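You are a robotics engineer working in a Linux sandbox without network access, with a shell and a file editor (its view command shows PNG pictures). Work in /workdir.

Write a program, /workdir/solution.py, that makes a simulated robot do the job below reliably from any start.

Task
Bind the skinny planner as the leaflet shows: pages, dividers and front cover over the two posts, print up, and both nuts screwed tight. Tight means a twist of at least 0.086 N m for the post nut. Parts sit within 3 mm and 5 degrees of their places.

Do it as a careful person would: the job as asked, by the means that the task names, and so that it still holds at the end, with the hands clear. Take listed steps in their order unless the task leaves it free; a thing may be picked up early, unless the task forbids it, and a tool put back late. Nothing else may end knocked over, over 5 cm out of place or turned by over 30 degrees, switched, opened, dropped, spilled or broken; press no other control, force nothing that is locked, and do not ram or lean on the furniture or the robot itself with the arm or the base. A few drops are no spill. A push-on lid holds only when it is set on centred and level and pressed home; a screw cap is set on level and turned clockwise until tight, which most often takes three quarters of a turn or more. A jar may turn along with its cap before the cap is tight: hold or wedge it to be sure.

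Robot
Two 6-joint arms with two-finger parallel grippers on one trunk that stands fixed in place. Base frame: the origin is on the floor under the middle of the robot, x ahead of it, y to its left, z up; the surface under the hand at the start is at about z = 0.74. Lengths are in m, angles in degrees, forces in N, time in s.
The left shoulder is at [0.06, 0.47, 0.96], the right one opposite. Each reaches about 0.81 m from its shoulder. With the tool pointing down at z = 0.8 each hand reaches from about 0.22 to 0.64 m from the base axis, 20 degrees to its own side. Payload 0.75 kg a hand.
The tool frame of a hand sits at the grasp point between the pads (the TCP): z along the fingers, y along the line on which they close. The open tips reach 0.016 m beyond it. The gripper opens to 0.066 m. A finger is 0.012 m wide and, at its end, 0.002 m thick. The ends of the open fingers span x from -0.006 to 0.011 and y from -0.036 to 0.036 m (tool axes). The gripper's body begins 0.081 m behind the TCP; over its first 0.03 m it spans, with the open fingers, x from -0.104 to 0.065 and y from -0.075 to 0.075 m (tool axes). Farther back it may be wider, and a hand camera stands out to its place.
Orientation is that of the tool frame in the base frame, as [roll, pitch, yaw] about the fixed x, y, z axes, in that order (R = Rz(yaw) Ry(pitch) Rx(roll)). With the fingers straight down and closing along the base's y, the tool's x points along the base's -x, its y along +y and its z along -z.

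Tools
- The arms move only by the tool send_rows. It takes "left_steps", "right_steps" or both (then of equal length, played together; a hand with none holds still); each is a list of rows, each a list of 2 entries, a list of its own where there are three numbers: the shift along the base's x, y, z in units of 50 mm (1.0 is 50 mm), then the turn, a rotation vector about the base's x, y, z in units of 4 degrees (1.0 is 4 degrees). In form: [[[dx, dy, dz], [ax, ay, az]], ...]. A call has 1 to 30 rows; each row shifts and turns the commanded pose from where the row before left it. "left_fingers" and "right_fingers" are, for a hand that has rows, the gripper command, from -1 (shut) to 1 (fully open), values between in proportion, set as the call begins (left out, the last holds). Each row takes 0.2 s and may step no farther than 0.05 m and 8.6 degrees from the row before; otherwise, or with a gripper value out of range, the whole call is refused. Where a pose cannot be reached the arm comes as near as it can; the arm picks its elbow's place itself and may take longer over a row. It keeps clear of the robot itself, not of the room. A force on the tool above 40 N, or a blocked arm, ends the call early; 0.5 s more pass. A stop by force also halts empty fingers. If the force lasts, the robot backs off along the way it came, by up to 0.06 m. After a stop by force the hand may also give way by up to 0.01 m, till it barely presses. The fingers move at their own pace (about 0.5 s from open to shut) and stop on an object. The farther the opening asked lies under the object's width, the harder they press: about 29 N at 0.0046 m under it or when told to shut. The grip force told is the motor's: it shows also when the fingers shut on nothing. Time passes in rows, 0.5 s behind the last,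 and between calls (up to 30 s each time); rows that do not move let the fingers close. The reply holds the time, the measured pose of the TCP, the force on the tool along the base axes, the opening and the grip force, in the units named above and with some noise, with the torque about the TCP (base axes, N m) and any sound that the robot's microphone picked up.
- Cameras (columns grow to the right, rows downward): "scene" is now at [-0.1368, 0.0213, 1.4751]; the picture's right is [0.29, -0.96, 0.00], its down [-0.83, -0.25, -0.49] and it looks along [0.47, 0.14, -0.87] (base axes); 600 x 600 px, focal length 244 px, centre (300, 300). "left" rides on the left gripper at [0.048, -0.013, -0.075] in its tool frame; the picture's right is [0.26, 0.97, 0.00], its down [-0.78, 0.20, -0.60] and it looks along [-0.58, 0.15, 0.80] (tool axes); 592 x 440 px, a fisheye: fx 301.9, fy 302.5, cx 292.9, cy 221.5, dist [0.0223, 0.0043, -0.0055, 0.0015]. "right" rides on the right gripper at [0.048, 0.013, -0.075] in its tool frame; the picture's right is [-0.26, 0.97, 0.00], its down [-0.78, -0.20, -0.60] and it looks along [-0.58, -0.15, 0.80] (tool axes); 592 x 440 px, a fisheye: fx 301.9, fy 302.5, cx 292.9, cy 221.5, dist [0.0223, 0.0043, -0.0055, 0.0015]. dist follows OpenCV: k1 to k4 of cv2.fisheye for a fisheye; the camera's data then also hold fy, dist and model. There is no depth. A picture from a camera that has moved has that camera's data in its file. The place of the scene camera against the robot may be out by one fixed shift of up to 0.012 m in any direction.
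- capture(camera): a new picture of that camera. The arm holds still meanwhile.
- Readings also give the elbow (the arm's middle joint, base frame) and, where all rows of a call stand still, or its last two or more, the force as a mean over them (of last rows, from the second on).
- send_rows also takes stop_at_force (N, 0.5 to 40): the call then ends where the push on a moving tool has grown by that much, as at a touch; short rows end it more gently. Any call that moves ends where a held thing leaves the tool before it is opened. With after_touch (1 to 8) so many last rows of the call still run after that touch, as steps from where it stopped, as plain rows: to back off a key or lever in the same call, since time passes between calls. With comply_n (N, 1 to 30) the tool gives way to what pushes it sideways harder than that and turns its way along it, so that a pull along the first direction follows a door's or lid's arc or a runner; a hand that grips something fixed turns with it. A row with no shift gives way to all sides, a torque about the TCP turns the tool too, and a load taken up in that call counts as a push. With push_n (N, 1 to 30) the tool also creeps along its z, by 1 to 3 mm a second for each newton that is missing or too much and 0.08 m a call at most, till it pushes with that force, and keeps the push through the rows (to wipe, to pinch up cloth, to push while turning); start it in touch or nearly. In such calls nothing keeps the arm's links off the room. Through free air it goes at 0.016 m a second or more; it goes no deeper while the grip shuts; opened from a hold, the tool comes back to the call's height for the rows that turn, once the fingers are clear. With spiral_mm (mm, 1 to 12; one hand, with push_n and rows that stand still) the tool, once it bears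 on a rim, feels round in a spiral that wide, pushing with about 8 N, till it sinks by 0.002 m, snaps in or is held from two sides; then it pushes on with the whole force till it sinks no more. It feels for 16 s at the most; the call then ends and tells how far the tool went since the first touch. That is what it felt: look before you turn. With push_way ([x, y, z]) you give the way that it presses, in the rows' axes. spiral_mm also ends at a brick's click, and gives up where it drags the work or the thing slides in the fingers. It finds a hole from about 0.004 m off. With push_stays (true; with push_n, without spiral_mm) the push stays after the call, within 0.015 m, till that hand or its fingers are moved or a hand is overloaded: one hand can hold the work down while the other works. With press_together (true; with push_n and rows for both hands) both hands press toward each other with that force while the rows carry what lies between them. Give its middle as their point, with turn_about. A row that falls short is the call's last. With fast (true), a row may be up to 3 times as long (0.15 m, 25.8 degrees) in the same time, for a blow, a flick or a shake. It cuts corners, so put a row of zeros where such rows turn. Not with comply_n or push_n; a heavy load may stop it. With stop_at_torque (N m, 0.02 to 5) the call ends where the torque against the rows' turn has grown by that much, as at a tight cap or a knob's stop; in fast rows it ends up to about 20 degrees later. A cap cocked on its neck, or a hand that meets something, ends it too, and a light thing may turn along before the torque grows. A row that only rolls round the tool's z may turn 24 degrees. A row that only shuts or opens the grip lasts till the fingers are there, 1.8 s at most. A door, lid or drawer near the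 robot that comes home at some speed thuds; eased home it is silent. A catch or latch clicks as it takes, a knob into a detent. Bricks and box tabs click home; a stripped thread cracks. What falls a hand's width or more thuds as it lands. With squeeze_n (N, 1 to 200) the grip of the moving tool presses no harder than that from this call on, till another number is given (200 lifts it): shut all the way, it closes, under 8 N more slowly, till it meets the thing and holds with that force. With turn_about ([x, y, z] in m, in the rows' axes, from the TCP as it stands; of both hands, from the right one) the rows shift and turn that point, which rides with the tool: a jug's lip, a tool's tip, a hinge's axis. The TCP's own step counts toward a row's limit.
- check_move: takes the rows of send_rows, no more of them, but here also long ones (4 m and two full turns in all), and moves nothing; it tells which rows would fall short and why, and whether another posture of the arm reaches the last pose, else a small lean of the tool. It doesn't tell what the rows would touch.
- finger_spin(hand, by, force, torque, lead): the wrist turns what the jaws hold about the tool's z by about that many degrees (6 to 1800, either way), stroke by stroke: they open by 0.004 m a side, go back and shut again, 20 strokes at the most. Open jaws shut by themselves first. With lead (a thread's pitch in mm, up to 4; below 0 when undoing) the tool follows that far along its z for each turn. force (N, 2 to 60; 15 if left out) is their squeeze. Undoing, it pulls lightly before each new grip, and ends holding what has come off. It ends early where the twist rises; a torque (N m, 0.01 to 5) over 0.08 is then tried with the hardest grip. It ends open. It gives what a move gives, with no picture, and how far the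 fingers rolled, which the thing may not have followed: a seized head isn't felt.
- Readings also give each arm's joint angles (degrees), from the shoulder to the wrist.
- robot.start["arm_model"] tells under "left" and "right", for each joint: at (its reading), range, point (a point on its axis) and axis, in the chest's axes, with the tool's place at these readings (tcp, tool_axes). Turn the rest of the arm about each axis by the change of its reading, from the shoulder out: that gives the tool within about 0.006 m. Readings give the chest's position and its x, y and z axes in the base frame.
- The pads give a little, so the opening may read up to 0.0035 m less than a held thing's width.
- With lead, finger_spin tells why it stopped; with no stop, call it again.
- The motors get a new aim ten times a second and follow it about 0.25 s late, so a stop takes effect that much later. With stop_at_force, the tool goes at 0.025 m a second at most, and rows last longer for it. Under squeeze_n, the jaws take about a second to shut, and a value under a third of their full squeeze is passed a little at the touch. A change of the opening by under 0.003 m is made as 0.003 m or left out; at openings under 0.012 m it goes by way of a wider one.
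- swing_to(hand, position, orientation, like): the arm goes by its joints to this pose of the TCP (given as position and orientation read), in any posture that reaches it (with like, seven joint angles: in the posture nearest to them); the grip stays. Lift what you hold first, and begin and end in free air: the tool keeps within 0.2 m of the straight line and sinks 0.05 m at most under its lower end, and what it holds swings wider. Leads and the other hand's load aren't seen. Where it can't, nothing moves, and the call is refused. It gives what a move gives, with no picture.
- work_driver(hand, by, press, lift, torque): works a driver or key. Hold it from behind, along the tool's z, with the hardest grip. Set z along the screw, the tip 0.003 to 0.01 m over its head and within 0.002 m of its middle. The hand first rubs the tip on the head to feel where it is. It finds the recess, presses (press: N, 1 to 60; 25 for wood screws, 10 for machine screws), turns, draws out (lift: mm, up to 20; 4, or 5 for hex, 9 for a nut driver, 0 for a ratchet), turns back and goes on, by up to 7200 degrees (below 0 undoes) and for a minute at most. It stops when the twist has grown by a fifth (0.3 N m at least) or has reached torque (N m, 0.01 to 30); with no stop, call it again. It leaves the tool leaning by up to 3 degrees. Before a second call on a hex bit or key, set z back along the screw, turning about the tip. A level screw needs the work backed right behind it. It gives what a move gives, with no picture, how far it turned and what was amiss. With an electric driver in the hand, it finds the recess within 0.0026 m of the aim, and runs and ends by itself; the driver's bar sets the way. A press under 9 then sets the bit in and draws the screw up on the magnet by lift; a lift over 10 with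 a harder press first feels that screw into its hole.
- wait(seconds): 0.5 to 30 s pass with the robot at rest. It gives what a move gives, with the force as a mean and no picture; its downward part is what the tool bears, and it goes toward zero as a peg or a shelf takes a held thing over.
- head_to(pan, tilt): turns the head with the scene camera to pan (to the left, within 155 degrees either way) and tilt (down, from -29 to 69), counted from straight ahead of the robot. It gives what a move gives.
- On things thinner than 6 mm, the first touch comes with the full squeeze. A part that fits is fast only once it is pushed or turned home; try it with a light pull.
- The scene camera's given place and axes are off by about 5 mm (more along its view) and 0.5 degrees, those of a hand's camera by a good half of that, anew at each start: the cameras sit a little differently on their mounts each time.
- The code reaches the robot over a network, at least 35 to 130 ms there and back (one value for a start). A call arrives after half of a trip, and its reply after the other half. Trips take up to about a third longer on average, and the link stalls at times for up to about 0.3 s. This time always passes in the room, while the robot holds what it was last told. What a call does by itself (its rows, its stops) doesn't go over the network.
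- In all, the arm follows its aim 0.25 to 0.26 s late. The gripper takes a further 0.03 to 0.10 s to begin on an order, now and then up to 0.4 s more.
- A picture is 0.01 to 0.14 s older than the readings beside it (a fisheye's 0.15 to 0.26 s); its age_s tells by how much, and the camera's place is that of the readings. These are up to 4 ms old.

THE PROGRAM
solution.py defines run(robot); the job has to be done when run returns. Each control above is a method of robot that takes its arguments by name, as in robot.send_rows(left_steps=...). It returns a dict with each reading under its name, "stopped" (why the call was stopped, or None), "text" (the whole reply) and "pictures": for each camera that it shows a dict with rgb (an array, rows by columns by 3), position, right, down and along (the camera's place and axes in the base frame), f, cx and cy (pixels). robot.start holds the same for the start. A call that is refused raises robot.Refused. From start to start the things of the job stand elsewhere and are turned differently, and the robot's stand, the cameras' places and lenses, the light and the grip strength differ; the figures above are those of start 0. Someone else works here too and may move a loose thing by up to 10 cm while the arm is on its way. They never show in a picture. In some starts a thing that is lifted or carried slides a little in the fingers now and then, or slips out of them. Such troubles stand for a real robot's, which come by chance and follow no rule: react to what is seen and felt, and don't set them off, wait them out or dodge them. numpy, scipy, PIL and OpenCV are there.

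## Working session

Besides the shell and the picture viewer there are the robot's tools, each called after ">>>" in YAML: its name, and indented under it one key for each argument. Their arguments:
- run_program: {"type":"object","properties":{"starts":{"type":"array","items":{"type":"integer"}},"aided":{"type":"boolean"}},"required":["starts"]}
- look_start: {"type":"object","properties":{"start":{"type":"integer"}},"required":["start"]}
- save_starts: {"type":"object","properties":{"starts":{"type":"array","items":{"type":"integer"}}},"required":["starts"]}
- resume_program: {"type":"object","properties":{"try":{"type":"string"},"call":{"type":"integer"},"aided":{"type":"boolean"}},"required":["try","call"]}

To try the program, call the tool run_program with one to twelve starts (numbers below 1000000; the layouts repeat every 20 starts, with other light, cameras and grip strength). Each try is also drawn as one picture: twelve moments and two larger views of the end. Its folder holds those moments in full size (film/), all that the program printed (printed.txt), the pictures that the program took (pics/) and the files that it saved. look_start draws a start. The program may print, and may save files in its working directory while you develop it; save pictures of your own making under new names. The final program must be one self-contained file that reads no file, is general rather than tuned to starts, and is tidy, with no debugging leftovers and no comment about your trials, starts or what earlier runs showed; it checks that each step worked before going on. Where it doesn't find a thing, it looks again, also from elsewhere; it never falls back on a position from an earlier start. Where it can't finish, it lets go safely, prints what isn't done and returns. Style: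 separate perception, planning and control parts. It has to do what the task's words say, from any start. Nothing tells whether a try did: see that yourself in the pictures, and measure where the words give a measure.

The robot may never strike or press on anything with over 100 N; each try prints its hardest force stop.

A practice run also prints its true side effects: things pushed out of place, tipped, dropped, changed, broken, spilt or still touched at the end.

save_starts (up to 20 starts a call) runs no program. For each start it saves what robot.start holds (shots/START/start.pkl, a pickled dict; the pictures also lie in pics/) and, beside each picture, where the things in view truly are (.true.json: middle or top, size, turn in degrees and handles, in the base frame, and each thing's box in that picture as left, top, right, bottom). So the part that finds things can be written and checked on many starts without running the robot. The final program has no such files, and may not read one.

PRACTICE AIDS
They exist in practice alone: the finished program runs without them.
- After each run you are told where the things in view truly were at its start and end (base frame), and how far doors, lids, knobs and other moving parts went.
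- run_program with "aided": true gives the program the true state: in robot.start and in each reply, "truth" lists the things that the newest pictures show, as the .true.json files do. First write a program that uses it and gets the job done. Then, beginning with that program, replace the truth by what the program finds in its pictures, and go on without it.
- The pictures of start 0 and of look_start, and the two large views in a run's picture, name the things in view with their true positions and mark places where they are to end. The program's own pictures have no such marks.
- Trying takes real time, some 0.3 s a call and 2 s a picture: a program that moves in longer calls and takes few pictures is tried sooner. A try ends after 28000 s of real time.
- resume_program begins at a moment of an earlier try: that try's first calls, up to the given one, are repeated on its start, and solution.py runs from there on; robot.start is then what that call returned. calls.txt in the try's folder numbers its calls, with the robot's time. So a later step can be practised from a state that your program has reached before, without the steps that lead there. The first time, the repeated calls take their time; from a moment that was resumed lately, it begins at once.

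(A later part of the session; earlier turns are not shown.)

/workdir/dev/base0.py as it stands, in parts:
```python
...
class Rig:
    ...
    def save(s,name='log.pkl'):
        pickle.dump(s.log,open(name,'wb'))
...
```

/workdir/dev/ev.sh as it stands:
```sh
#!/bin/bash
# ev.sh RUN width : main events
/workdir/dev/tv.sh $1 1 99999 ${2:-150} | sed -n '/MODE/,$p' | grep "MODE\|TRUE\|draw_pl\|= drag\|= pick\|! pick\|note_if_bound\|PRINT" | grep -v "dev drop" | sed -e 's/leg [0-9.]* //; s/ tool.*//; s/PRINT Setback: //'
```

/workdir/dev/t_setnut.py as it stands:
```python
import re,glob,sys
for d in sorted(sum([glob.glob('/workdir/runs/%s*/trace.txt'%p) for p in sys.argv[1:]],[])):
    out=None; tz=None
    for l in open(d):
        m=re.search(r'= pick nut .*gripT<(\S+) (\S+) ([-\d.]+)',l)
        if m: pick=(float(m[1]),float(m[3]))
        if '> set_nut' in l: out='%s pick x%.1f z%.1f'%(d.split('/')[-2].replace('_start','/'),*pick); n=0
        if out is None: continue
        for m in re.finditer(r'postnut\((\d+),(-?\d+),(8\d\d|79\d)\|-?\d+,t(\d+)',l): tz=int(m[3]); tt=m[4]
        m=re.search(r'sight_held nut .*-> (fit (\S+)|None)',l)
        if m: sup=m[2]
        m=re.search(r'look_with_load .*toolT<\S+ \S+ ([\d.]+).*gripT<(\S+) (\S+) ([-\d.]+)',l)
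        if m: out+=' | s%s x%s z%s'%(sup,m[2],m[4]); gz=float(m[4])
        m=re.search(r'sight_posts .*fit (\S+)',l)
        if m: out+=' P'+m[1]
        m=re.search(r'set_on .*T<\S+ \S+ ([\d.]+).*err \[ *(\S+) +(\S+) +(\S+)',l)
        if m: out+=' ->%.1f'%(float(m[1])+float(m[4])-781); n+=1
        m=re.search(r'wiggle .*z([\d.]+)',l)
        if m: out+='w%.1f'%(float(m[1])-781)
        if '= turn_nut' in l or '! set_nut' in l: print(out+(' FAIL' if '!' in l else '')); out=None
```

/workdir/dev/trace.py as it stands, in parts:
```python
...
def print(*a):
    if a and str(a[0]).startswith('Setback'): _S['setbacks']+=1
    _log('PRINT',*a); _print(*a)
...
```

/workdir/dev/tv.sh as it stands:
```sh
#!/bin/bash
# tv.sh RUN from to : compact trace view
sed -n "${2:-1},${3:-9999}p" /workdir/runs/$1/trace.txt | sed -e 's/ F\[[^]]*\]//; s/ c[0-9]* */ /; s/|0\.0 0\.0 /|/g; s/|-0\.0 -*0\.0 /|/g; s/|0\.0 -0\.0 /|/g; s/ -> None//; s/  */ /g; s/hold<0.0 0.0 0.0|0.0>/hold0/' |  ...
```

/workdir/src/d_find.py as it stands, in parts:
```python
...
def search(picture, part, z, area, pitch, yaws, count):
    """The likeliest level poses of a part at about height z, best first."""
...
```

```bash
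cd /workdir; sed -n '/^class ArmModel/,/^def straight_path/p' src/f_model.py; dev/tv.sh 026_start556 1 99999 260 | sed -n '/fit_nut 1/,$p' | grep "TRUE\|pick\|PRINT\|NOTE\|MODE\|choose\|put_down" | sed -e 's/ [a-oq-z][a-z]*([^)]*)//g' | grep -v "TRUE *$" | cut -c1-230 | awk '{k=$0; sub(/^ *[0-9.]+ p[0-9]+ */,"",k); if(k!=last)print; last=k}' | head -36
```

```text
class ArmModel:
    """Where a hand and its camera truly are, learnt from the landmarks that the camera sees.

    The unknowns are each joint's offset, how far it sags under its lever, and the camera's mount.
    """
    SPREAD = np.r_[np.array([0.3, 1.5, 1.5, 3, 3, 5]) * DEG, [1.5 * DEG] * 6, [1 * MM] * 3, [0.25 * DEG] * 3]
    POSTURE = np.array([32, 92, 0, 55]) * DEG
    SIGHTING_SPREAD = np.array([0.2 * MM, 0.2 * MM, 0.3 * MM, 0.3 * DEG, 0.2 * DEG, 0.1 * DEG])
    HEIGHT_SPREAD = 0.5 * MM

    def __init__(self, chain, mount):
        self.chain = chain
        self.mount = mount
        self.errors = np.zeros(len(self.SPREAD))
        self.landmarks = []

    def levers(self, angles):
        return self.chain.forward(angles)[1][2]

    def forward(self, angles):
        return self.chain.forward(angles + self.errors[:6] + self.errors[6:12] * self.levers(angles))

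    def tool(self, angles):
        return self.forward(angles)[0]

    def camera_in_tool(self):
        return self.mount @ nudge(self.errors[12:])

    def camera(self, angles):
        return self.tool(angles) @ self.camera_in_tool()

    def reach(self, goal):
        """The elbow-up joint angles for a true pose of the tool, or None."""
        chain = self.chain
        if np.linalg.norm(carry(goal, chain.wrist) - chain.shoulder[:3, 3]) > chain.span:
            return None
        bearings = [np.arctan2(*(place - chain.shoulder)[1::-1, 3]) for place in (goal, chain.tool)]
        seed = np.r_[chain.rest[0] + chain.axes[0, 2] * wrapped(bearings[0] - bearings[1]), self.POSTURE, 0]
        tool, slope = self.forward(seed)
        seed[5] = slope[5, 5] * wrapped(yaw_of(goal) - yaw_of(tool))
        angles, reached = solve_angles(self.forward, goal, seed)
        angles = wrapped(angles)
        return angles if reached and self.leeway(angles) > 0 else None

    def leeway(self, angles):
        """How far the tightest joint is from its stop, a straight elbow or a straight wrist."""
        low, high = self.chain.limits.T
        return min((angles - low).min(), (high - angles).min(), (angles[2] - 16 * DEG) / 2, angles[4] - 4 * DEG)

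    def learn(self, landmark, angles, fit):
        """Adds a sighting, then adjusts the arm's errors and the landmarks' places together."""
        if not landmark.sightings:
            self.landmarks.append(landmark)
        landmark.sightings.append((angles, fit))
        for _ in range(3):
            self.adjust()

    def forget(self, landmark):
        self.landmarks = [other for other in self.landmarks if other is not landmark]
        self.errors[:] = 0
        for _ in range(5):
            self.adjust()

    def worst_miss(self, landmark):
        misses = [self.sighting_miss(landmark.place, *sighting)[0] for sighting in landmark.sightings]
        return np.linalg.norm(np.array(misses)[:, :3], axis=1).max()

    def adjust(self):
        count = len(self.errors)
        size = count + 4 * len(self.landmarks)
        normal, pull = np.zeros((size, size)), np.zeros(size)
        normal[:count, :count] = np.diag(self.SPREAD ** -2.0)
        pull[:count] = -self.errors / self.SPREAD ** 2
        for first, landmark in zip(range(count, size, 4), self.landmarks):
            normal[first + 2, first + 2] += self.HEIGHT_SPREAD ** -2
            pull[first + 2] += (landmark.height - landmark.place[2, 3]) / self.HEIGHT_SPREAD ** 2
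            unknowns = np.r_[:count, first:first + 4]
            for angles, fit in landmark.sightings:
                miss, slope = self.sighting_miss(landmark.place, angles, fit)
                weight = np.linalg.inv(np.linalg.inv(fit.information + np.eye(6))
                                       + np.diag(self.SIGHTING_SPREAD ** 2))
                weight /= 1 + (miss @ weight @ miss) / 30 * (len(self.landmarks) > 1)
                normal[np.ix_(unknowns, unknowns)] += slope.T @ weight @ slope
                pull[unknowns] -= slope.T @ weight @ miss
        step = np.linalg.solve(normal, pull)
        self.errors += step[:count]
        for change, landmark in zip(step[count:].reshape(-1, 4), self.landmarks):
            landmark.place = flat_pose(*(np.r_[landmark.place[:3, 3], yaw_of(landmark.place)] + change))

    def sighting_miss(self, place, angles, fit):
        """How far a landmark lies from where it was seen, and how that changes with each unknown."""
        tool, joints = self.forward(angles)
        camera = tool @ self.camera_in_tool()
        back = place[:3, :3].T

        def felt_at_landmark(motions, centre):
            shifts = motions[:3] + np.cross(motions[3:].T, place[:3, 3] - centre).T
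            return np.vstack([back @ shifts, back @ motions[3:]])

        joints = felt_at_landmark(joints, tool[:3, 3])
        mount = felt_at_landmark(np.kron(np.eye(2), camera[:3, :3]), camera[:3, 3])
        own = felt_at_landmark(np.eye(6)[:, [0, 1, 2, 5]], place[:3, 3])
        slope = np.hstack([-joints, -joints * self.levers(angles), -mount, own])
        return as_vector(inverse(camera @ fit.in_camera) @ place), slope


def straight_path(model, start, end, pace):
1376.4 p169 TRUE postnut(258,311,748|226,t90) postnut(415,217,772|18,t0)
1450.5 p197 PRINT Setback: the nut can't be found or reached.
1454.1 p198 TRUE postnut(258,311,748|226,t90) postnut(415,217,772|18,t0)
1463.4 p204 = choose_leg nut <264.4 314.2 753.0|0.4 90.0 47.7> <445.1 282.6 785.0|108.0> [] False -> leg 9.0 left hold<0.8 0.0 -1.3|0.0 60.0 0.0> <264.4 314.2 753.0|-0.4 -90.0 -132.3>-><275.0 60.0 759.0|0.0 -30.0 -90.0> relay (4s 
1475.7 p205 TRUE postnut(258,311,748|226,t90) postnut(415,217,772|18,t0)
1485.5 p205 NOTE send_rows stopped in row 5 (left hand): the force on the tool passed its limit at 52 N (the readings are from after the stop); the commanded pose is now the measured one
1485.5 p205 ! pick Setback the left arm fell short (stopped in row 5 (left hand): the force on the tool passed its limit at 52 N (the readings are from after the stop); the commanded pose is now the measured one)
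1485.5 p205 PRINT Setback: the left arm fell short (stopped in row 5 (left hand): the force on the tool passed its limit at 52 N (the readings are from after the stop); the commanded pose is now the measured one).
1490.0 p205 = choose_leg nut <266.7 313.0 747.3|1.5 -90.0 -138.1> <445.1 282.6 785.0|108.0> [] False -> leg 9.1 left hold<0.8 0.0 -1.3|0.0 60.0 0.0> <266.7 313.0 747.3|1.5 -90.0 -138.1>-><275.0 60.0 759.0|0.0 -30.0 -90.0> relay 
1493.1 p206 TRUE postnut(258,311,748|226,t90) postnut(415,217,772|18,t0)
1500.6 p207 NOTE send_rows stopped in row 8 (left hand): the force on the tool passed its limit at 46 N (the readings are from after the stop); the commanded pose is now the measured one
1500.6 p207 ! pick Setback the left arm fell short (stopped in row 8 (left hand): the force on the tool passed its limit at 46 N (the readings are from after the stop); the commanded pose is now the measured one)
1500.6 p207 PRINT Setback: the left arm fell short (stopped in row 8 (left hand): the force on the tool passed its limit at 46 N (the readings are from after the stop); the commanded pose is now the measured one).
1505.2 p207 = choose_leg nut <266.1 313.2 747.3|-0.3 -90.0 -135.0> <445.1 282.6 785.0|108.0> [] False -> leg 9.1 left hold<0.8 0.0 -1.3|0.0 60.0 0.0> <266.1 313.2 747.3|-0.3 -90.0 -135.0>-><275.0 60.0 759.0|0.0 -30.0 -90.0> relay 
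1508.3 p208 TRUE postnut(258,311,748|226,t90) postnut(415,217,772|18,t0)
1517.5 p209 ! pick Setback the fingers didn't close on the nut
1517.5 p209 PRINT Setback: the fingers didn't close on the nut.
1523.6 p209 = choose_leg nut <266.7 313.5 747.3|0.0 -90.0 -136.2> <445.1 282.6 785.0|108.0> [] False (5s cpu)
1538.9 p210 TRUE postnut(256,312,748|48,t90) postnut(415,217,772|18,t0)
1538.9 p210 = choose_leg nut T<263.6 315.4 747.3|-0.1 90.0 -134.9> <445.1 282.6 785.0|108.0> [] True (6s cpu)
1551.0 p211 TRUE postnut(256,312,748|48,t90) postnut(415,217,772|18,t0)
1565.5 p217 = choose_leg nut <256.3 306.8 753.1|-0.2 -90.0 47.0> <445.1 282.6 785.0|108.0> [] False -> leg 9.0 left hold<0.8 0.0 -1.3|0.0 60.0 0.0> T<263.1 314.1 753.1|0.2 90.0 -133.0>-><275.0 60.0 759.0|0.0 -30.0 -90.0> relay (4s
1577.9 p218 TRUE postnut(256,312,748|48,t90) postnut(415,217,772|18,t0)
1585.6 p219 NOTE send_rows stopped in row 8 (left hand): the force on the tool passed its limit at 43 N (the readings are from after the stop); the commanded pose is now the measured one
1585.6 p219 ! pick Setback the left arm fell short (stopped in row 8 (left hand): the force on the tool passed its limit at 43 N (the readings are from after the stop); the commanded pose is now the measured one)
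1585.6 p219 PRINT Setback: the left arm fell short (stopped in row 8 (left hand): the force on the tool passed its limit at 43 N (the readings are from after the stop); the commanded pose is now the measured one).
1590.3 p219 = choose_leg nut T<264.3 314.0 747.3|0.1 90.0 -131.9> <445.1 282.6 785.0|108.0> [] False -> leg 9.1 left hold<0.8 0.0 -1.3|0.0 60.0 0.0> T<264.3 314.0 747.3|0.1 90.0 -131.9>-><275.0 60.0 759.0|0.0 -30.0 -90.0> relay 
1593.4 p220 TRUE postnut(256,312,748|48,t90) postnut(415,217,772|18,t0) pagetray(395,450,749|-6,t0)
1593.4 p221 TRUE postnut(256,312,748|48,t90) postnut(415,217,772|18,t0)
1600.6 p221 NOTE send_rows stopped in row 6 (left hand): the force on the tool passed its limit at 45 N (the readings are from after the stop); the commanded pose is now the measured one
1600.6 p221 ! pick Setback the left arm fell short (stopped in row 6 (left hand): the force on the tool passed its limit at 45 N (the readings are from after the stop); the commanded pose is now the measured one)
1600.6 p221 PRINT Setback: the left arm fell short (stopped in row 6 (left hand): the force on the tool passed its limit at 45 N (the readings are from after the stop); the commanded pose is now the measured one).
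1605.0 p221 = choose_leg nut <264.3 313.7 747.3|-0.2 -90.0 -135.5> <445.1 282.6 785.0|108.0> [] False -> leg 9.1 left hold<0.8 0.0 -1.3|0.0 60.0 0.0> <264.3 313.7 747.3|-0.2 -90.0 -135.5>-><275.0 60.0 759.0|0.0 -30.0 -90.0> relay 
1608.1 p222 TRUE postnut(256,312,748|48,t90) postnut(415,217,772|18,t0)
1625.0 p222 = pick nut leg 9.1 left hold<0.8 0.0 -1.3|0.0 60.0 0.0> <264.3 314.1 747.3|0.0 -90.0 -130.8>-><275.0 60.0 759.0|0.0 -30.0 -90.0> relay toolT<261.3 316.4 835.4|-0.5 -30.1 -131.6> w14.0 gripT<12.3 0.0 0.7|0.0 60.0 0.0> 
1629.6 p223 TRUE postnut(271,63,819|178,t26) pagetray(394,453,749|-7,t0)
```

```bash
cd /workdir; python dev/t_setnut.py 018 019 020 021 022 023 026 > /tmp/sn.txt; grep "sNone\|s0.[345]" /tmp/sn.txt | cut -c1-250; python - <<'E'
import re,numpy as np
R=[]
for l in open('/tmp/sn.txt'):
    m=re.search(r'pick x(\S+) z(\S+) \| s(0\.[6-9]\d|1.00) x(\S+) z(\S+)',l)
    if m: px,pz,s,x,z=map(float,m.groups()); R.append([x+(z-pz)*.58-px,px,x])
R=np.array(R); print(len(R),np.percentile(R[:,0],[0,5,25,50,75,95,100]).round(2),np.polyfit(R[:,1],R[:,0],1))
E
```

```text
022/205 pick x0.9 z7.8 | s0.31 x0.5 z7.8 P0.88 ->10.4w7.1
023/214 pick x0.5 z7.3 | sNone x0.5 z7.3 P0.68 ->9.5w9.2 | sNone x0.5 z7.3 P0.44 | sNone x0.5 z7.3 P0.56 ->9.5w9.2 | sNone x0.5 z7.3 P0.60 ->9.3w6.1
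023/412 pick x0.8 z7.8 | sNone x0.8 z7.8 P1.00 ->10.9w7.5
023/417 pick x1.0 z7.7 | s0.35 x0.7 z11.7 P0.68 ->11.5
026/540 pick x2.5 z11.4 | sNone x2.5 z11.4 P0.80 ->14.2w14.3 | sNone x2.5 z11.4 P0.48 | sNone x2.5 z11.4 P0.56 ->14.2w14.4 | sNone x2.5 z11.4 P0.68 ->14.2w14.3 | sNone x2.5 z11.4 P0.56 ->14.4w14.1 | sNone x2.5 z11.4 P0.72 ->14.2w14.1 | sNone x2.5 z11
026/543 pick x1.3 z8.9 | s0.37 x0.8 z8.8 P0.88 ->11.1w11.2 | s0.66 x0.0 z8.7 P0.84 ->11.2w11.2 | s0.94 x0.0 z8.7 P0.68 ->11.4w11.1 | s0.59 x-0.9 z10.5 P0.68 ->11.2
026/545 pick x0.7 z7.5 | sNone x0.7 z7.5 P0.56 ->9.1w8.9
026/556 pick x1.1 z7.5 | s0.59 x0.0 z7.4 P0.56 ->12.8w12.4 | s0.89 x-0.6 z9.4 P0.56 ->12.4w12.5 | s0.87 x-1.5 z11.0 P0.52 ->12.4w12.4
90 [-1.92 -1.67 -0.9  -0.54 -0.1   0.4   1.52] [ 0.15924399 -0.75481184]
```

```bash
cd /workdir; for r in 542 550; do echo == $r; dev/tv.sh 026_start$r 1 99999 260 | grep -B34 -m1 "didn't go onto the posts" | grep "look_with\|set_on\|sight_posts\|pick\|sight_stack\|PRINT" | cut -c1-170 | tail -n 18; done; grep -c "didn't go onto the posts" runs/02[1-6]*/printed.txt | grep -v ":0"
```

```text
== 542
 659.6 p99 = sight_posts <378.1 176.0 775.0|-74.9> -> fit 1.00 <378.5 175.6 775.0|-74.0> 
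 673.8 p99 = set_on left T<377.7 178.7 779.7|0.5 -14.6 -74.2> err [ 0.3 0.2 1.5 -0.1 -0. 0.4] 
 673.8 p100 = look_with_load -> . toolT<378.0 178.7 781.3|0.6 -14.6 -73.8> w55.0 gripT<-3.2 0.1 3.7|0.6 -14.6 -0.1> 
 677.6 p101 = look_with_load -> . toolT<302.3 134.3 827.0|0.5 -14.9 -75.3> w55.0 gripT<-3.2 0.1 3.7|0.5 -14.6 -0.1> 
 677.6 p101 = sight_stack month pages <378.1 176.0 764.0|-74.9> -> fit 0.88 <377.7 176.1 763.9|-0.1 -0.0 -74.6> 
 677.6 p101 = sight_posts <377.7 176.1 775.0|-74.6> -> fit 1.00 <378.0 175.6 775.0|-74.0> 
 691.8 p101 = set_on left T<377.2 178.7 779.7|0.5 -14.6 -74.1> err [ 1.4 0.3 1.7 -0.3 -0.3 -0.1] 
 691.8 p102 = look_with_load -> . toolT<378.5 178.7 781.3|0.8 -15.0 -74.2> w55.0 gripT<-3.2 0.1 3.7|0.6 -14.7 -0.1> 
 695.6 p103 = look_with_load -> . toolT<299.0 132.7 825.2|0.6 -15.2 -75.2> w55.0 gripT<-3.2 0.1 3.7|0.5 -14.6 -0.1> 
 695.6 p103 = sight_stack month pages <377.7 176.1 764.0|-74.6> -> fit 0.91 <378.3 176.0 764.0|-74.6> 
 695.6 p103 = sight_posts <378.3 176.0 775.0|-74.6> -> fit 1.00 <378.0 175.4 775.0|-73.9> 
 704.6 p103 = set_on left T<377.2 178.5 779.7|0.5 -14.6 -74.0> err [-0.4 -0.1 1.3 -0.1 -0.2 0.4] 
 704.6 p105 = look_with_load -> . toolT<377.0 177.9 780.7|0.7 -14.7 -73.7> w55.0 gripT<-3.2 0.1 3.7|0.6 -14.7 -0.1> 
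 708.3 p106 = look_with_load -> . toolT<298.1 132.1 823.6|0.6 -14.7 -75.1> w55.0 gripT<-3.2 0.1 3.7|0.5 -14.6 -0.1> 
 708.3 p106 = sight_stack month pages <378.3 176.0 764.0|-74.6> -> fit 0.90 <378.1 176.3 763.8|-0.1 0.0 -74.6> 
 708.3 p106 = sight_posts <378.1 176.3 775.0|-74.6> -> fit 1.00 <377.7 175.6 775.0|-73.9> 
 733.0 p106 = set_on left T<377.0 178.7 779.7|0.5 -14.6 -74.0> err [ 1. -0.4 1.6 -0.3 -0.3 0.3] 
 733.0 p107 = look_with_load -> . toolT<378.2 178.3 781.4|0.8 -15.0 -73.7> w55.0 gripT<-3.2 0.1 3.7|0.6 -14.7 -0.1> 
== 550
 613.2 p97 = pick orange divider leg 3.7 left hold0 <381.4 124.5 743.6|-0.1 0.1 -105.7>-><346.5 138.0 778.0|-100.6> last toolT<382.7 124.1 817.6|-0.0 0.2 -105.5> w55.1 gr
 614.6 p98 = look_with_load -> . toolT<370.3 106.7 814.4|-0.5 -0.3 -101.9> w55.1 gripT<0.4 -0.3 13.0|0.2 -0.0 0.2> 
 614.6 p98 = sight_stack week pages <307.3 133.6 756.0|-102.1> (2s cpu)
 618.2 p100 = look_with_load -> . toolT<376.0 110.9 815.9|1.0 0.1 -101.8> w55.1 gripT<0.4 -0.3 13.0|0.2 0.0 0.3> 
 618.2 p100 = sight_stack week pages <307.3 133.6 756.0|-102.1> (2s cpu)
 622.2 p101 = look_with_load -> . toolT<371.2 108.6 818.6|-0.1 -0.1 -101.9> w55.1 gripT<0.4 -0.3 13.0|0.2 0.0 0.3> 
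 622.2 p101 = sight_stack week pages <307.3 133.6 756.0|-102.1> (2s cpu)
 625.9 p103 = look_with_load -> . toolT<377.0 108.8 813.5|0.4 -0.3 -101.8> w55.1 gripT<0.4 -0.3 13.0|0.1 0.0 0.3> 
 625.9 p103 = sight_stack week pages <307.3 133.6 756.0|-102.1> (2s cpu)
 629.6 p104 = look_with_load -> . toolT<370.8 110.8 815.8|-0.4 0.6 -101.8> w55.1 gripT<0.4 -0.3 13.1|0.2 0.0 0.3> 
 629.6 p104 = sight_stack week pages <307.3 133.6 756.0|-102.1> (2s cpu)
 633.2 p105 = look_with_load -> . toolT<373.3 108.7 816.1|0.1 -0.4 -101.8> w55.1 gripT<0.4 -0.3 13.0|0.2 -0.0 0.3> 
 633.2 p105 = sight_stack week pages <307.3 133.6 756.0|-102.1> (2s cpu)
 636.8 p107 = look_with_load -> . toolT<373.1 110.1 817.1|0.3 0.6 -101.5> w55.1 gripT<0.4 -0.3 13.0|0.2 0.0 0.2> 
 636.8 p107 = sight_stack week pages <307.3 133.6 756.0|-102.1> -> fit 0.59 <306.8 133.9 755.6|0.1 -0.0 -102.2> (2s cpu)
 636.8 p107 = sight_posts <306.9 133.9 775.0|-102.1> -> fit 0.36 <307.7 133.5 775.0|-102.3> 
 676.1 p107 = set_on left T<306.5 133.5 789.0|0.2 0.0 -101.9> err [-0.2 2.2 -1.5 0.2 0.1 0.4] 
 676.1 p108 = look_with_load -> . toolT<306.2 135.6 787.5|-0.0 0.2 -101.5> w55.1 gripT<-0.7 0.1 12.8|-1.4 -4.3 0.3> 
runs/021_start315/printed.txt:3
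runs/022_start301/printed.txt:1
runs/025_start527/printed.txt:2
runs/025_start535/printed.txt:1
runs/026_start542/printed.txt:3
runs/026_start550/printed.txt:3
```

```bash
cd /workdir; dev/ev.sh 026_start542 170 | grep -v "postnut" | head -40 | cut -c1-170; echo; dev/tv.sh 026_start550 1 99999 200 | awk '$1>480 && $1<1000' | grep "PRINT\|pick\|MODE\|TRUE\|note_if\|sight_stack.*fit" | cut -c1-150 | head -40; python dev/mont.py 026_start550 3 0.8 98 100 107; cp m.png m1.png; python dev/mont.py 026_start542 3 0.8 99 100 102; python -c "
from PIL import Image
a,b=Image.open('m1.png'),Image.open('m.png'); W=Image.new('RGB',(a.width,a.height*2)); W.paste(a,(0,0)); W.paste(b,(0,a.height)); W.save('m.png')"
```

```text
 322.9 p57 MODE let go beside posts 36 0
 330.2 p58 TRUE weekpage(464,206,760|-75,t40)
 335.3 p59 TRUE weekpage(494,203,742|-74,t0)
 366.9 p61 = pick week pages left hold0 <487.3 197.3 746.1|-0.0 0.2 -75.2>-><417.7 191.4 780.0|-75.8> last
 369.3 p62 TRUE weekpage(349,152,801|-76,t1)
 386.8 p63 TRUE weekpage(421,198,771|-75,t1)
 393.6 p64 TRUE weekpage(423,197,753|-75,t0)
 393.6 p64 = note_if_bound week pages <416.0 192.2 756.9|-0.0 0.1 -76.0> -> True 
 409.6 p67 = pick orange divider left hold0 <357.1 21.5 761.5|-6.5>-><416.0 192.2 778.0|-76.0> last
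 413.1 p68 TRUE orantab(352,145,813|-76,t0)
 453.4 p69 TRUE orantab(421,193,771|-75,t0)
 459.4 p71 TRUE notepage(417,198,745|-74,t0) tealtab(421,191,749|-74,t0) weekpage(419,197,753|-74,t0) orantab(420,192,757|-74,t0)
 459.4 p71 = note_if_bound orange divider <410.8 193.2 759.8|-75.1> -> True 
 473.2 p73 = pick month pages left hold0 <318.6 569.0 763.4|1.1>-><410.8 193.2 780.0|-75.1> last
 477.3 p74 TRUE montpage(450,210,795|-75,t1)
 480.2 p74 MODE let go beside posts 36 0
 487.6 p75 TRUE montpage(456,208,761|-74,t42)
 487.6 p75 > draw_planner_clear 
 507.3 p75 = drag orange divider left hold<2.1 -11.9 0.0|45.1> <410.8 193.2 759.0|-75.1>-><371.9 170.7 759.0|-75.1> DRAG -> <371.9 170.7 759.0|-75.1>
 507.3 p76 TRUE backcove(391,179,757|-73,t0) notepage(390,179,745|-73,t0) tealtab(393,172,749|-73,t0) weekpage(390,178,753|-73,t0) orantab(391,172,757|-73,t0) montpage(45
 548.4 p80 = pick month pages left hold0 <449.7 202.1 745.0|-0.1 0.2 -74.2>-><410.8 193.2 780.0|-75.1> last
 550.8 p81 TRUE montpage(315,127,801|-73,t1)
 568.7 p83 TRUE tealtab(391,174,749|-73,t0) montpage(387,181,769|-73,t1)
 575.0 p85 TRUE notepage(388,181,745|-73,t0) montpage(389,180,761|-74,t0)
 575.0 p85 = note_if_bound month pages <381.8 175.3 763.7|-74.6> -> True 
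 591.2 p87 = pick front cover left hold<0.0 0.0 0.0|0.0 -15.0 0.0> <351.0 -63.6 761.2|-4.3>-><381.8 175.3 778.0|-74.6> last
 595.3 p88 TRUE strifron(317,133,828|-74,t1)
 607.0 p89 TRUE strifron(390,180,776|-72,t0)
 610.6 p90 TRUE strifron(317,132,823|-74,t1)
 640.5 p92 TRUE strifron(390,178,777|-73,t1)
 644.2 p94 TRUE backcove(387,180,757|-74,t0) weekpage(387,180,753|-74,t0) orantab(388,175,757|-74,t0) strifron(313,134,821|-74,t1)
 655.9 p96 TRUE montpage(388,181,762|-75,t3) strifron(387,180,776|-73,t0)
 659.6 p98 TRUE notepage(385,181,745|-73,t0) tealtab(388,175,749|-73,t0) montpage(386,181,761|-74,t0) strifron(313,136,821|-75,t1)
 673.8 p100 TRUE strifron(387,181,776|-73,t0)
 677.6 p101 TRUE strifron(311,135,822|-74,t0)
 691.8 p102 TRUE strifron(387,181,776|-73,t0)
 695.6 p103 TRUE strifron(308,134,820|-74,t0)
 704.6 p104 TRUE strifron(386,180,776|-73,t0)
 708.3 p106 TRUE strifron(307,133,819|-74,t0)
 733.0 p107 TRUE strifron(387,180,776|-72,t0)

 486.5 p76 TRUE orantab(289,-59,753|97,t5)
 506.9 p79 = pick orange divider leg 2.5 left hold<20.0 0.0 0.0|180.0> <291.4 -67.2 755.3|-0.2 -4.2 96.5>-><346.5 138.0 778.0|-100.6> last toolT<290.3
 513.3 p80 TRUE orantab(376,130,813|260,t1)
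 517.0 p81 MODE let go beside posts 36 0
 517.0 p81 PRINT Setback: dev drop.
 524.7 p82 TRUE orantab(379,128,760|260,t42)
 567.9 p90 TRUE backcove(305,136,757|258,t0) notepage(304,136,745|258,t0) tealtab(303,131,749|258,t0) weekpage(304,136,753|258,t0) orantab(377,122,741
 567.9 p91 = sight_stack week pages <301.5 138.0 756.0|-100.6> -> fit 0.78 <307.3 133.6 756.3|-0.2 -0.1 -102.1> (2s cpu)
 613.2 p97 = pick orange divider leg 3.7 left hold0 <381.4 124.5 743.6|-0.1 0.1 -105.7>-><346.5 138.0 778.0|-100.6> last toolT<382.7 124.1 817.6|-0.0 
 614.6 p98 TRUE orantab(366,104,799|258,t1)
 618.2 p99 TRUE orantab(372,108,801|258,t1)
 622.2 p101 TRUE orantab(367,106,803|258,t0)
 625.9 p102 TRUE orantab(373,106,798|258,t0)
 629.6 p104 TRUE orantab(367,108,801|258,t1)
 633.2 p105 TRUE orantab(369,106,801|258,t0)
 636.8 p107 = sight_stack week pages <307.3 133.6 756.0|-102.1> -> fit 0.59 <306.8 133.9 755.6|0.1 -0.0 -102.2> (2s cpu)
 676.1 p108 TRUE orantab(302,133,772|258,t5)
 676.1 p108 PRINT Setback: the orange divider didn't go onto the posts.
 692.1 p109 TRUE backcove(303,139,757|257,t0) notepage(302,139,745|257,t0) tealtab(301,134,749|257,t0) weekpage(302,139,753|257,t0) orantab(411,371,75
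 701.9 p110 = pick orange divider leg 0.1 left hold0 <410.1 368.3 760.9|7.7>-><306.9 133.9 778.0|-102.1> last toolT<410.3 368.3 819.1|0.1 0.3 8.1> w55
 706.9 p111 TRUE orantab(369,106,800|257,t0)
 711.4 p113 TRUE orantab(370,105,812|259,t1)
 715.0 p115 TRUE orantab(369,108,810|258,t0)
 718.7 p117 TRUE orantab(367,108,806|259,t0)
 722.4 p118 TRUE orantab(368,106,808|258,t0)
 726.2 p119 TRUE orantab(371,107,811|258,t1)
 729.9 p121 TRUE orantab(369,107,809|258,t0)
 729.9 p122 PRINT Setback: the orange divider didn't go onto the posts.
 748.3 p123 TRUE orantab(411,371,759|8,t0)
 769.5 p129 = pick orange divider leg 0.1 left hold0 <409.8 368.1 761.0|7.4>-><305.1 136.6 778.0|-102.9> last toolT<407.4 371.0 818.7|0.4 0.3 7.1> w55
 774.6 p130 TRUE orantab(364,106,802|257,t1)
 778.2 p131 TRUE orantab(371,110,811|257,t1)
 781.9 p133 TRUE orantab(365,105,813|258,t0)
 785.5 p135 TRUE orantab(369,110,804|257,t0)
 789.3 p137 TRUE orantab(363,107,811|258,t1)
 793.0 p139 TRUE orantab(372,108,813|257,t1)
 793.0 p140 = sight_stack week pages <305.1 136.6 756.0|-102.9> -> fit 0.58 <304.4 137.0 755.7|0.1 -0.0 -102.9> (2s cpu)
 804.0 p141 TRUE orantab(300,135,771|257,t0)
 809.6 p142 TRUE backcove(298,141,757|257,t0) notepage(296,141,745|257,t0) tealtab(295,135,749|257,t0) weekpage(296,140,753|257,t0) orantab(297,136,75
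 809.6 p142 = note_if_bound orange divider <301.5 139.7 760.0|-103.2> -> True 
```

View /workdir/m.png

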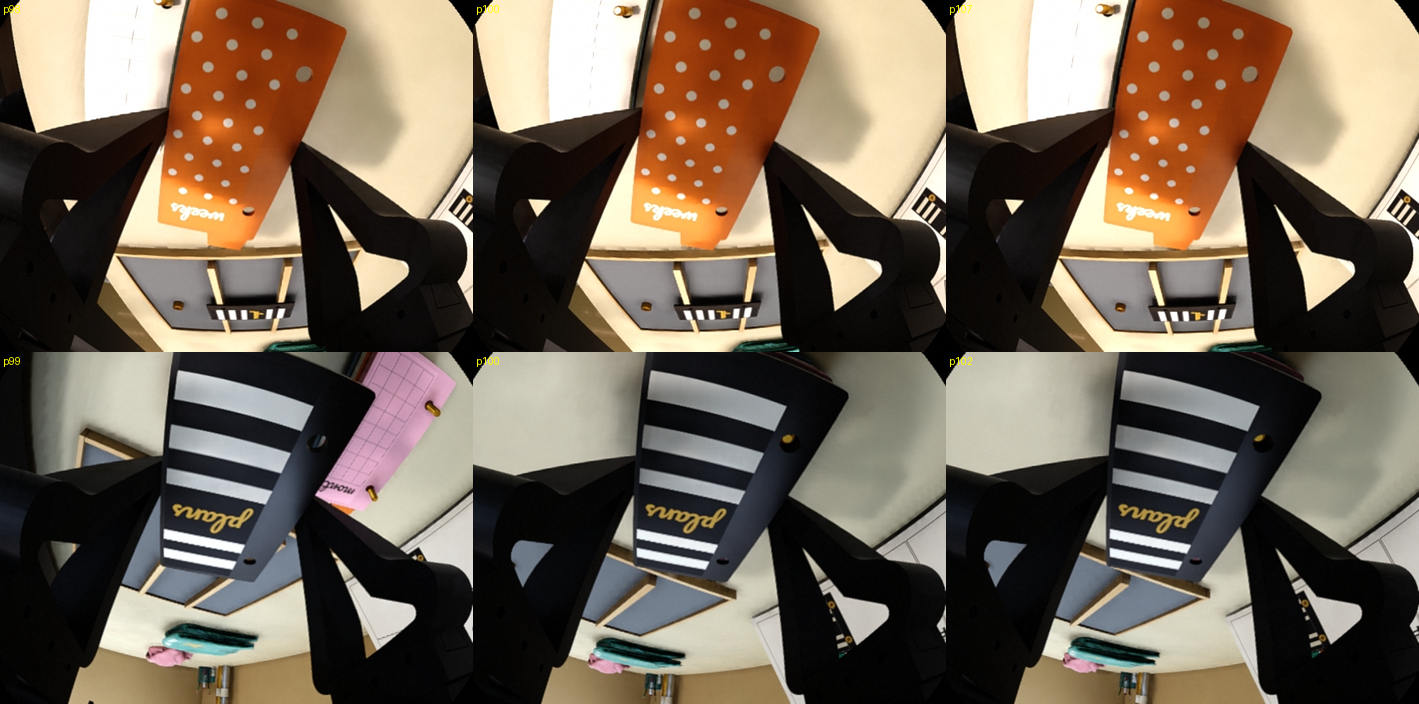

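```bash
cd /workdir; cat > dev/t_depth.py <<'E'
import re,glob,sys,numpy as np
from collections import defaultdict
R=defaultdict(list); blind=[]
for d in sorted(sum([glob.glob('/workdir/runs/%s*/trace.txt'%p) for p in sys.argv[1:]],[])):
    cur=None; run=d.split('/')[-2].replace('_start','/')
    for l in open(d):
        m=re.search(r'= pick (\w+ \w+) leg \S+ \w+ hold<(\S+) \S+ \S+\|([^>]*)> .* last .*gripT<(\S+) (\S+) ([-\d.]+)',l)
        if m and 'nut' not in m[1]:
            a=m[3].split(); cur=dict(run=run,part=m[1],lean=float(a[1]) if len(a)==3 else 0,pz=float(m[6]),z=None,n=0,looks=0,sup=[])
        if cur is None: continue
        m=re.search(r'look_with_load .*gripT<(\S+) (\S+) ([-\d.]+)',l)
        if m and cur['z'] is None: cur['z']=float(m[3])
        if '= set_on' in l: cur['n']+=1
        m=re.search(r'= sight_stack (\w+) .*-> (fit (\S+)|None)',l)
        if m: cur['sup'].append(m[3]); cur['top']=m[1]
        if 'lower_and_let_go' in l or '! thread_sheet' in l:
            cur['ok']='!' not in l
            if 'dev drop' not in l and cur['z'] is not None: R[cur['part']].append(cur)
            cur=None
for p,v in R.items():
    print(p,len(v),'z',np.percentile([c['z'] for c in v],[0,10,50,90,100]).round(1),'z-pick',np.percentile([c['z']-c['pz'] for c in v],[0,10,50,90,100]).round(1),'set_ons',np.bincount([c['n'] for c in v]))
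    for c in v:
        if c['n']>2 or not c['ok'] or None in c['sup'] or (p=='front cover' and c['z']<6.5): print('   ',c['run'],'lean',c['lean'],'pz',c['pz'],'z',c['z'],'n',c['n'],c['ok'],c['sup'])
E
python dev/t_depth.py 021 022 023 026
```

```text
note pages 46 z [ 4.1  5.   6.4 11.8 13.8] z-pick [-1.3 -0.7 -0.1  2.2  5.7] set_ons [ 2 41  3]
    021/315 lean 0.0 pz 6.7 z 12.4 n 0 False ['0.98']
    026/558 lean 0.0 pz 13.0 z 11.9 n 0 False ['0.95', '0.62', '1.00', None, '0.97']
teal divider 49 z [ 2.9  5.1  6.9 11.3 14.2] z-pick [-3.  -1.5 -0.2  0.8  7.3] set_ons [ 4 43  2]
    021/311 lean 0.0 pz 7.0 z 7.1 n 1 False ['0.88']
    021/315 lean 0.0 pz 12.7 z 11.8 n 0 False [None, None, None, None, None, None, None]
    021/315 lean 0.0 pz 5.6 z 5.2 n 0 False [None, None, None, None, None, None, None]
    021/315 lean 0.0 pz 6.7 z 5.8 n 0 False [None, None, None, None, None, None, None]
    023/401 lean 0.0 pz 7.4 z 13.8 n 0 False ['0.91']
week pages 46 z [ 4.1  4.8  5.8 11.  12.3] z-pick [-1.5 -0.9 -0.2  0.1  4.1] set_ons [ 0 44  2]
    021/8 lean 0.0 pz 5.8 z 5.5 n 1 False ['0.95']
    022/200 lean 0.0 pz 5.1 z 6.9 n 1 False ['0.97']
    022/214 lean 0.0 pz 6.1 z 5.9 n 2 False ['0.95', '0.95']
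orange divider 45 z [ 1.6  3.7  6.7 13.  14.1] z-pick [-3.1 -1.3 -0.3  0.3  4.1] set_ons [ 1 41  2  1]
    022/200 lean 0.0 pz 6.5 z 3.4 n 1 False ['0.90']
    022/214 lean 0.0 pz 6.8 z 6.7 n 3 True ['0.89', '0.83', '0.91']
    026/550 lean 0.0 pz 13.2 z 13.0 n 1 False [None, None, None, None, None, None, '0.59']
    026/550 lean 0.0 pz 5.0 z 4.7 n 0 False [None, None, None, None, None, None, None]
    026/550 lean 0.0 pz 5.9 z 4.1 n 1 True [None, None, None, None, None, '0.58']
month pages 47 z [ 1.9  4.5  6.  11.5 13.9] z-pick [-1.6 -1.1 -0.3  0.4  6.6] set_ons [ 1 42  4]
    021/311 lean 0.0 pz 9.8 z 10.1 n 0 False ['0.96']
front cover 48 z [ 3.5  4.9  8.6 11.4 14.7] z-pick [-4.2 -2.  -0.6  0.2  5.7] set_ons [ 2 39  2  1  0  0  0  4]
    021/8 lean 0.0 pz 6.9 z 3.6 n 2 True ['0.91', '0.89']
    022/301 lean -7.5 pz 7.0 z 5.0 n 7 False ['0.88', '0.85', '0.88', '0.90', '0.88', '0.87', '0.88']
    022/7 lean 0.0 pz 6.8 z 4.7 n 3 True ['0.86', '0.87', '0.86']
    023/200 lean 7.5 pz 6.1 z 5.9 n 1 True ['0.84']
    023/210 lean 7.5 pz 11.0 z 9.4 n 0 False ['0.80']
    023/214 lean 0.0 pz 7.4 z 5.6 n 1 True ['0.79']
    023/417 lean 0.0 pz 9.5 z 6.1 n 1 True ['0.89']
    026/542 lean -15.0 pz 4.4 z 3.7 n 7 False ['0.90', '0.88', '0.86', '0.88', '0.88', '0.91', '0.90']
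    026/542 lean -15.0 pz 5.5 z 3.5 n 7 False ['0.90', '0.87', '0.89', '0.84', '0.86', '0.88', '0.87']
    026/542 lean -15.0 pz 6.6 z 4.6 n 7 False ['0.90', '0.88', '0.87', '0.87', '0.89', '0.89', '0.88']
    026/542 lean -15.0 pz 5.7 z 5.6 n 1 True ['0.88']
    026/550 lean 7.5 pz 9.6 z 9.1 n 0 False [None, None, None, None, None, None, None]
    026/555 lean -7.5 pz 7.0 z 6.2 n 1 True ['0.88']
    026/556 lean 22.5 pz 5.8 z 5.4 n 1 True ['0.84']
```

```bash
cd /workdir; for r in 026_start550 021_start315; do grep -n "sight_stack.*None" runs/$r/trace.txt | awk '{print $3,$6,$7}' | tr '\n' ';' | cut -c1-700; echo; done; sed -n '1,60p' src/b_edges.py | head -120 | cut -c1-150; dev/tv.sh 026_start550 1 99999 200 | awk '$1>870 && $1<1150' | grep "PRINT\|pick\|MODE\|note_if\|sight_stack" | cut -c1-170 | head -24
```

```text
c322 sight_stack week;c325 sight_stack week;c327 sight_stack week;c330 sight_stack week;c332 sight_stack week;c334 sight_stack week;c373 sight_stack week;c377 sight_stack week;c380 sight_stack week;c382 sight_stack week;c384 sight_stack week;c387 sight_stack week;c390 sight_stack week;c418 sight_stack week;c421 sight_stack week;c424 sight_stack week;c427 sight_stack week;c430 sight_stack week;c517 sight_stack month;c520 sight_stack month;c523 sight_stack month;c526 sight_stack month;c529 sight_stack month;c531 sight_stack month;c533 sight_stack month;

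c193 sight_stack note;c196 sight_stack note;c199 sight_stack note;c202 sight_stack note;c205 sight_stack note;c209 sight_stack note;c212 sight_stack note;c266 sight_stack note;c269 sight_stack note;c271 sight_stack note;c273 sight_stack note;c276 sight_stack note;c279 sight_stack note;c282 sight_stack note;c337 sight_stack note;c341 sight_stack note;c343 sight_stack note;c345 sight_stack note;c348 sight_stack note;c350 sight_stack note;c353 sight_stack note;

# ======================================================================================
# The parts and the gripper
# ======================================================================================

# An edge is a row of numbers: a point on it, its direction, the way out of the area that it
# bounds, whether that area is the brighter (1) or the darker side (-1), and the wall under it.
POINT, ALONG, OUTWARD, POLARITY, WALL = slice(0, 3), slice(3, 6), slice(6, 9), 9, 10


def line_edges(start, end, outward, polarity=0, wall=0.0, trim=1.5, pitch=1.5):
    """Edges along a line that is given in millimetres."""
    start, end = np.array(start, float), np.array(end, float)
    length = np.linalg.norm(end - start)
    along = (end - start) / length
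    places = np.linspace(trim, length - trim, max(2, int((length - 2 * trim) / pitch) + 1))
    return np.array([[*(start + along * s) * MM, *along, *outward, polarity, wall] for s in places])


def outline_edges(corners, **options):
    """Edges round a flat polygon whose corners (millimetres) run counter-clockwise."""
    corners = np.c_[corners, np.zeros(len(corners))]
    return np.vstack([line_edges(a, b, np.cross(unit(b - a), [0, 0, 1]), **options)
                      for a, b in zip(corners, np.roll(corners, -1, 0))
                      if np.linalg.norm(b - a) > 4])


def circle_edges(x, y, radius, polarity=0, count=16, wall=0.0):
    """Edges round a flat circle that is given in millimetres."""
    return np.array([[(x + radius * np.cos(a)) * MM, (y + radius * np.sin(a)) * MM, 0,
                      -np.sin(a), np.cos(a), 0, np.cos(a), np.sin(a), 0, polarity, wall]
                     for a in (np.arange(count) + 0.5) * 2 * np.pi / count])


def box(x0, x1, y0, y1):
    return [(x0, y0), (x1, y0), (x1, y1), (x0, y1)]


TABLE_Z, TRAY_FLOOR_Z, TRAY_RIM_Z, RAIL_Z, POST_TOP_Z = 0.740, 0.746, 0.750, 0.758, 0.775
POSTS = np.array([[-36.0, 18.4, 0], [36.0, 18.4, 0]]) * MM
HOLE_RADIUS = 3.2 * MM
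SHEET = box(-58.5, 58.5, -28, 28)

BLACK, CREAM, WHITE = (22, 21, 23), (205, 188, 152), (215, 200, 178)
TRAY_COLOUR, TABLE_COLOUR = (64, 64, 63), (184, 164, 126)


@dataclass(eq=False)
class Part:
    """A part as seen from above: coloured patches to search for and edges to measure by."""
    name: str
    thickness: float
    patches: list
    edges: np.ndarray
    length: float = 117 * MM
    width: float = 56 * MM

    @property
    def colour(self):
        return self.patches[0][1]

 890.9 p154 = pick front cover leg 5.0 right hold0 <419.5 -171.8 760.9|6.7>-><301.6 -67.7 752.2|-0.0 -3.2 97.0> relay toolT<422.4 -169.9 818.5|0.1 -0.8 7.6> w55.3 gripT<0
 945.5 p160 = pick front cover leg 3.3 left hold<0.0 0.0 0.0|0.0 7.5 0.0> <290.8 -73.4 754.6|-0.2 -3.7 96.5>-><302.5 139.5 778.0|-103.6> last toolT<289.9 -72.3 816.8|0.3 
 955.0 p162 = sight_stack month pages <302.5 139.5 764.0|-103.6> (2s cpu)
 958.7 p164 = sight_stack month pages <302.5 139.5 764.0|-103.6> (2s cpu)
 962.6 p166 = sight_stack month pages <302.5 139.5 764.0|-103.6> (2s cpu)
 966.4 p168 = sight_stack month pages <302.5 139.5 764.0|-103.6> (2s cpu)
 970.3 p170 = sight_stack month pages <302.5 139.5 764.0|-103.6> (2s cpu)
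 974.1 p171 = sight_stack month pages <302.5 139.5 764.0|-103.6> (2s cpu)
 977.7 p172 = sight_stack month pages <302.5 139.5 764.0|-103.6> (2s cpu)
 977.7 p172 PRINT Setback: the front cover didn't go onto the posts.
1044.5 p178 = pick front cover leg 3.9 left hold<36.0 0.0 0.0|180.0> <293.1 -71.7 754.7|-0.0 -4.0 96.5>-><302.4 139.1 778.0|-103.5> last toolT<287.7 -35.6 817.5|-0.5 4.7 
1050.9 p180 = sight_stack month pages <302.4 139.1 764.0|-103.5> -> fit 0.78 <302.4 139.0 764.0|0.1 -0.0 -102.7> 
1069.1 p184 = note_if_bound front cover <302.1 140.6 766.9|0.2 -0.1 -103.3> -> True 
1085.4 p186 = pick nut leg 0.2 left hold<1.5 0.0 0.0|0.0> <313.5 416.4 756.0|0.0>-><328.3 171.4 785.0|87.4> last toolT<317.1 415.0 819.6|-0.2 -0.1 0.5> w13.8 gripT<0.7 0.
1090.2 p187 = sight_stack front cover <302.1 140.6 767.0|-103.3> -> fit 0.94 <301.6 140.6 766.8|0.1 -0.0 -103.3> 
1123.5 p189 = sight_stack front cover <301.6 140.6 767.0|-103.3> -> fit 0.93 <300.9 143.4 766.7|0.1 -0.1 -102.9> 
```

```bash
cd /workdir; python dev/mont.py 026_start550 3 0.8 111 162 180; cp m.png m1.png; grep "sight_stack note" runs/021_start315/trace.txt | head -3 | cut -c1-150; p=$(grep "sight_stack note" runs/021_start315/trace.txt | head -3 | sed -e 's/.* p\([0-9]*\) .*/\1/' | tr '\n' ' '); python dev/mont.py 021_start315 3 0.8 $p; python -c "
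from PIL import Image
a,b=Image.open('m1.png'),Image.open('m.png'); W=Image.new('RGB',(a.width,a.height*2)); W.paste(a,(0,0)); W.paste(b,(0,a.height)); W.save('m.png')"; sed -n '60,125p' src/b_edges.py | cut -c1-150
```

```text
 233.0 c157  p55      = sight_stack note pages <372.2 212.9 748.0|0.0 0.0 -4.1> -> fit 0.94 <372.5 213.0 748.6|-0.2 -0.1 -4.1>  
 235.7 c159  p56      = sight_stack note pages <372.5 213.1 748.2|0.0 0.0 -4.1> -> fit 0.60 <372.5 213.2 748.1|-0.0 -0.0 -4.0>  (2s cpu)
 240.3 c162  p58      = sight_stack note pages <372.5 213.2 748.0|0.0 0.0 -4.0> -> fit 1.00 <372.5 213.6 748.1|-0.1 -0.0 -4.1>  

    @property
    def is_plain(self):
        return self.colour != BLACK

    @cached_property
    def footprint(self):
        """A grid of points over the sheet and its tab."""
        outlines = [np.float32(patch) for patch, _ in self.patches]
        grid = [(x, y) for x in np.arange(-58.5, 70, 3) for y in np.linspace(-28, 28, 19)]
        inside = [p for p in grid if any(cv2.pointPolygonTest(o, p, False) >= 0 for o in outlines)]
        return np.c_[inside, np.zeros(len(inside))] * MM

    def underside(self, place):
        """The corners of the part's lower face."""
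        corners = box(-self.length / 2, self.length / 2, -self.width / 2, self.width / 2)
        return carry(place, np.c_[corners, [-self.thickness] * 4])


def rim_edges(thickness, polarity=0, pitch=2.0):
    return outline_edges(SHEET, polarity=polarity, wall=thickness, trim=4, pitch=pitch)


def hole_edges(count):
    return np.vstack([circle_edges(x, y, HOLE_RADIUS / MM, -1, count) for x, y, _ in POSTS / MM])


def page_block(name, colour):
    """A plain block. Its ends and its holes count for as much as its long sides."""
    sides, ends = rim_edges(5 * MM, pitch=4), rim_edges(5 * MM, pitch=1.7)
    edges = [sides[sides[:, ALONG][:, 1] == 0], ends[ends[:, ALONG][:, 0] == 0], hole_edges(24)]
    return Part(name, 5 * MM, [(SHEET, colour)], np.vstack(edges))


def divider(name, colour, tab_y):
    tab = [(58.5, tab_y - 12), (69.5, tab_y - 10), (69.5, tab_y + 10), (58.5, tab_y + 12)]
    rim = rim_edges(3 * MM)
    rim = rim[(rim[:, 0] < 58 * MM) | (np.abs(rim[:, 1] - tab_y * MM) > 14 * MM)]
    dots = [circle_edges(-48.73 + 19.9 * (column + row % 2 / 2), 8.75 - 6.31 * row, 1.95, 1, 6)
            for row in range(6) for column in range(5 - row % 2)]
    return Part(name, 3 * MM, [(SHEET, colour), (tab, colour)], np.vstack([rim, hole_edges(16), *dots]))


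def printed_cover(name, patches, colour):
    edges = [rim_edges(3 * MM, polarity=-1)] + [outline_edges(p, polarity=1) for p in patches]
    return Part(name, 3 * MM, [(SHEET, BLACK)] + [(p, colour) for p in patches], np.vstack(edges))


STRIPES = [(-47.07, -38.3), (-30.05, -21.27), (-12.89, -5.58), (22.31, 30.05), (38.3, 47.07)]
BACK_COVER = printed_cover("back cover", [box(-55.9, 55.9, -26.25, 12.25)], CREAM)
LEAFLET_ORDER = [
    page_block("note pages", (145, 168, 186)),
    divider("teal divider", (40, 140, 112), -13),
    page_block("week pages", WHITE),
    divider("orange divider", (215, 112, 34), 13),
    page_block("month pages", (212, 140, 146)),
    printed_cover("front cover", [box(*stripe, -26.25, 12.15) for stripe in STRIPES], WHITE),
]

NUT = Part("nut", 10 * MM, [], circle_edges(0, 0, 7.3, count=60, wall=10 * MM), 14.6 * MM, 14.6 * MM)
NUT_BORE = circle_edges(0, 0, 2.75, polarity=-1)
NUT_FACE = np.vstack([circle_edges(0, 0, 7.2, count=40), circle_edges(0, 0, 2.75, -1, 20)])
NUT_FLIPS = [shift(z=-NUT.thickness / 2) @ pose(turn(np.pi * axis)) @ shift(z=NUT.thickness / 2)
             for axis in np.eye(4, 3)]
NUT_SEAT_Z = 0.777
THREAD_ANGLE, THREAD_LENGTH = 6 * 360 * DEG, 4.2 * MM
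```

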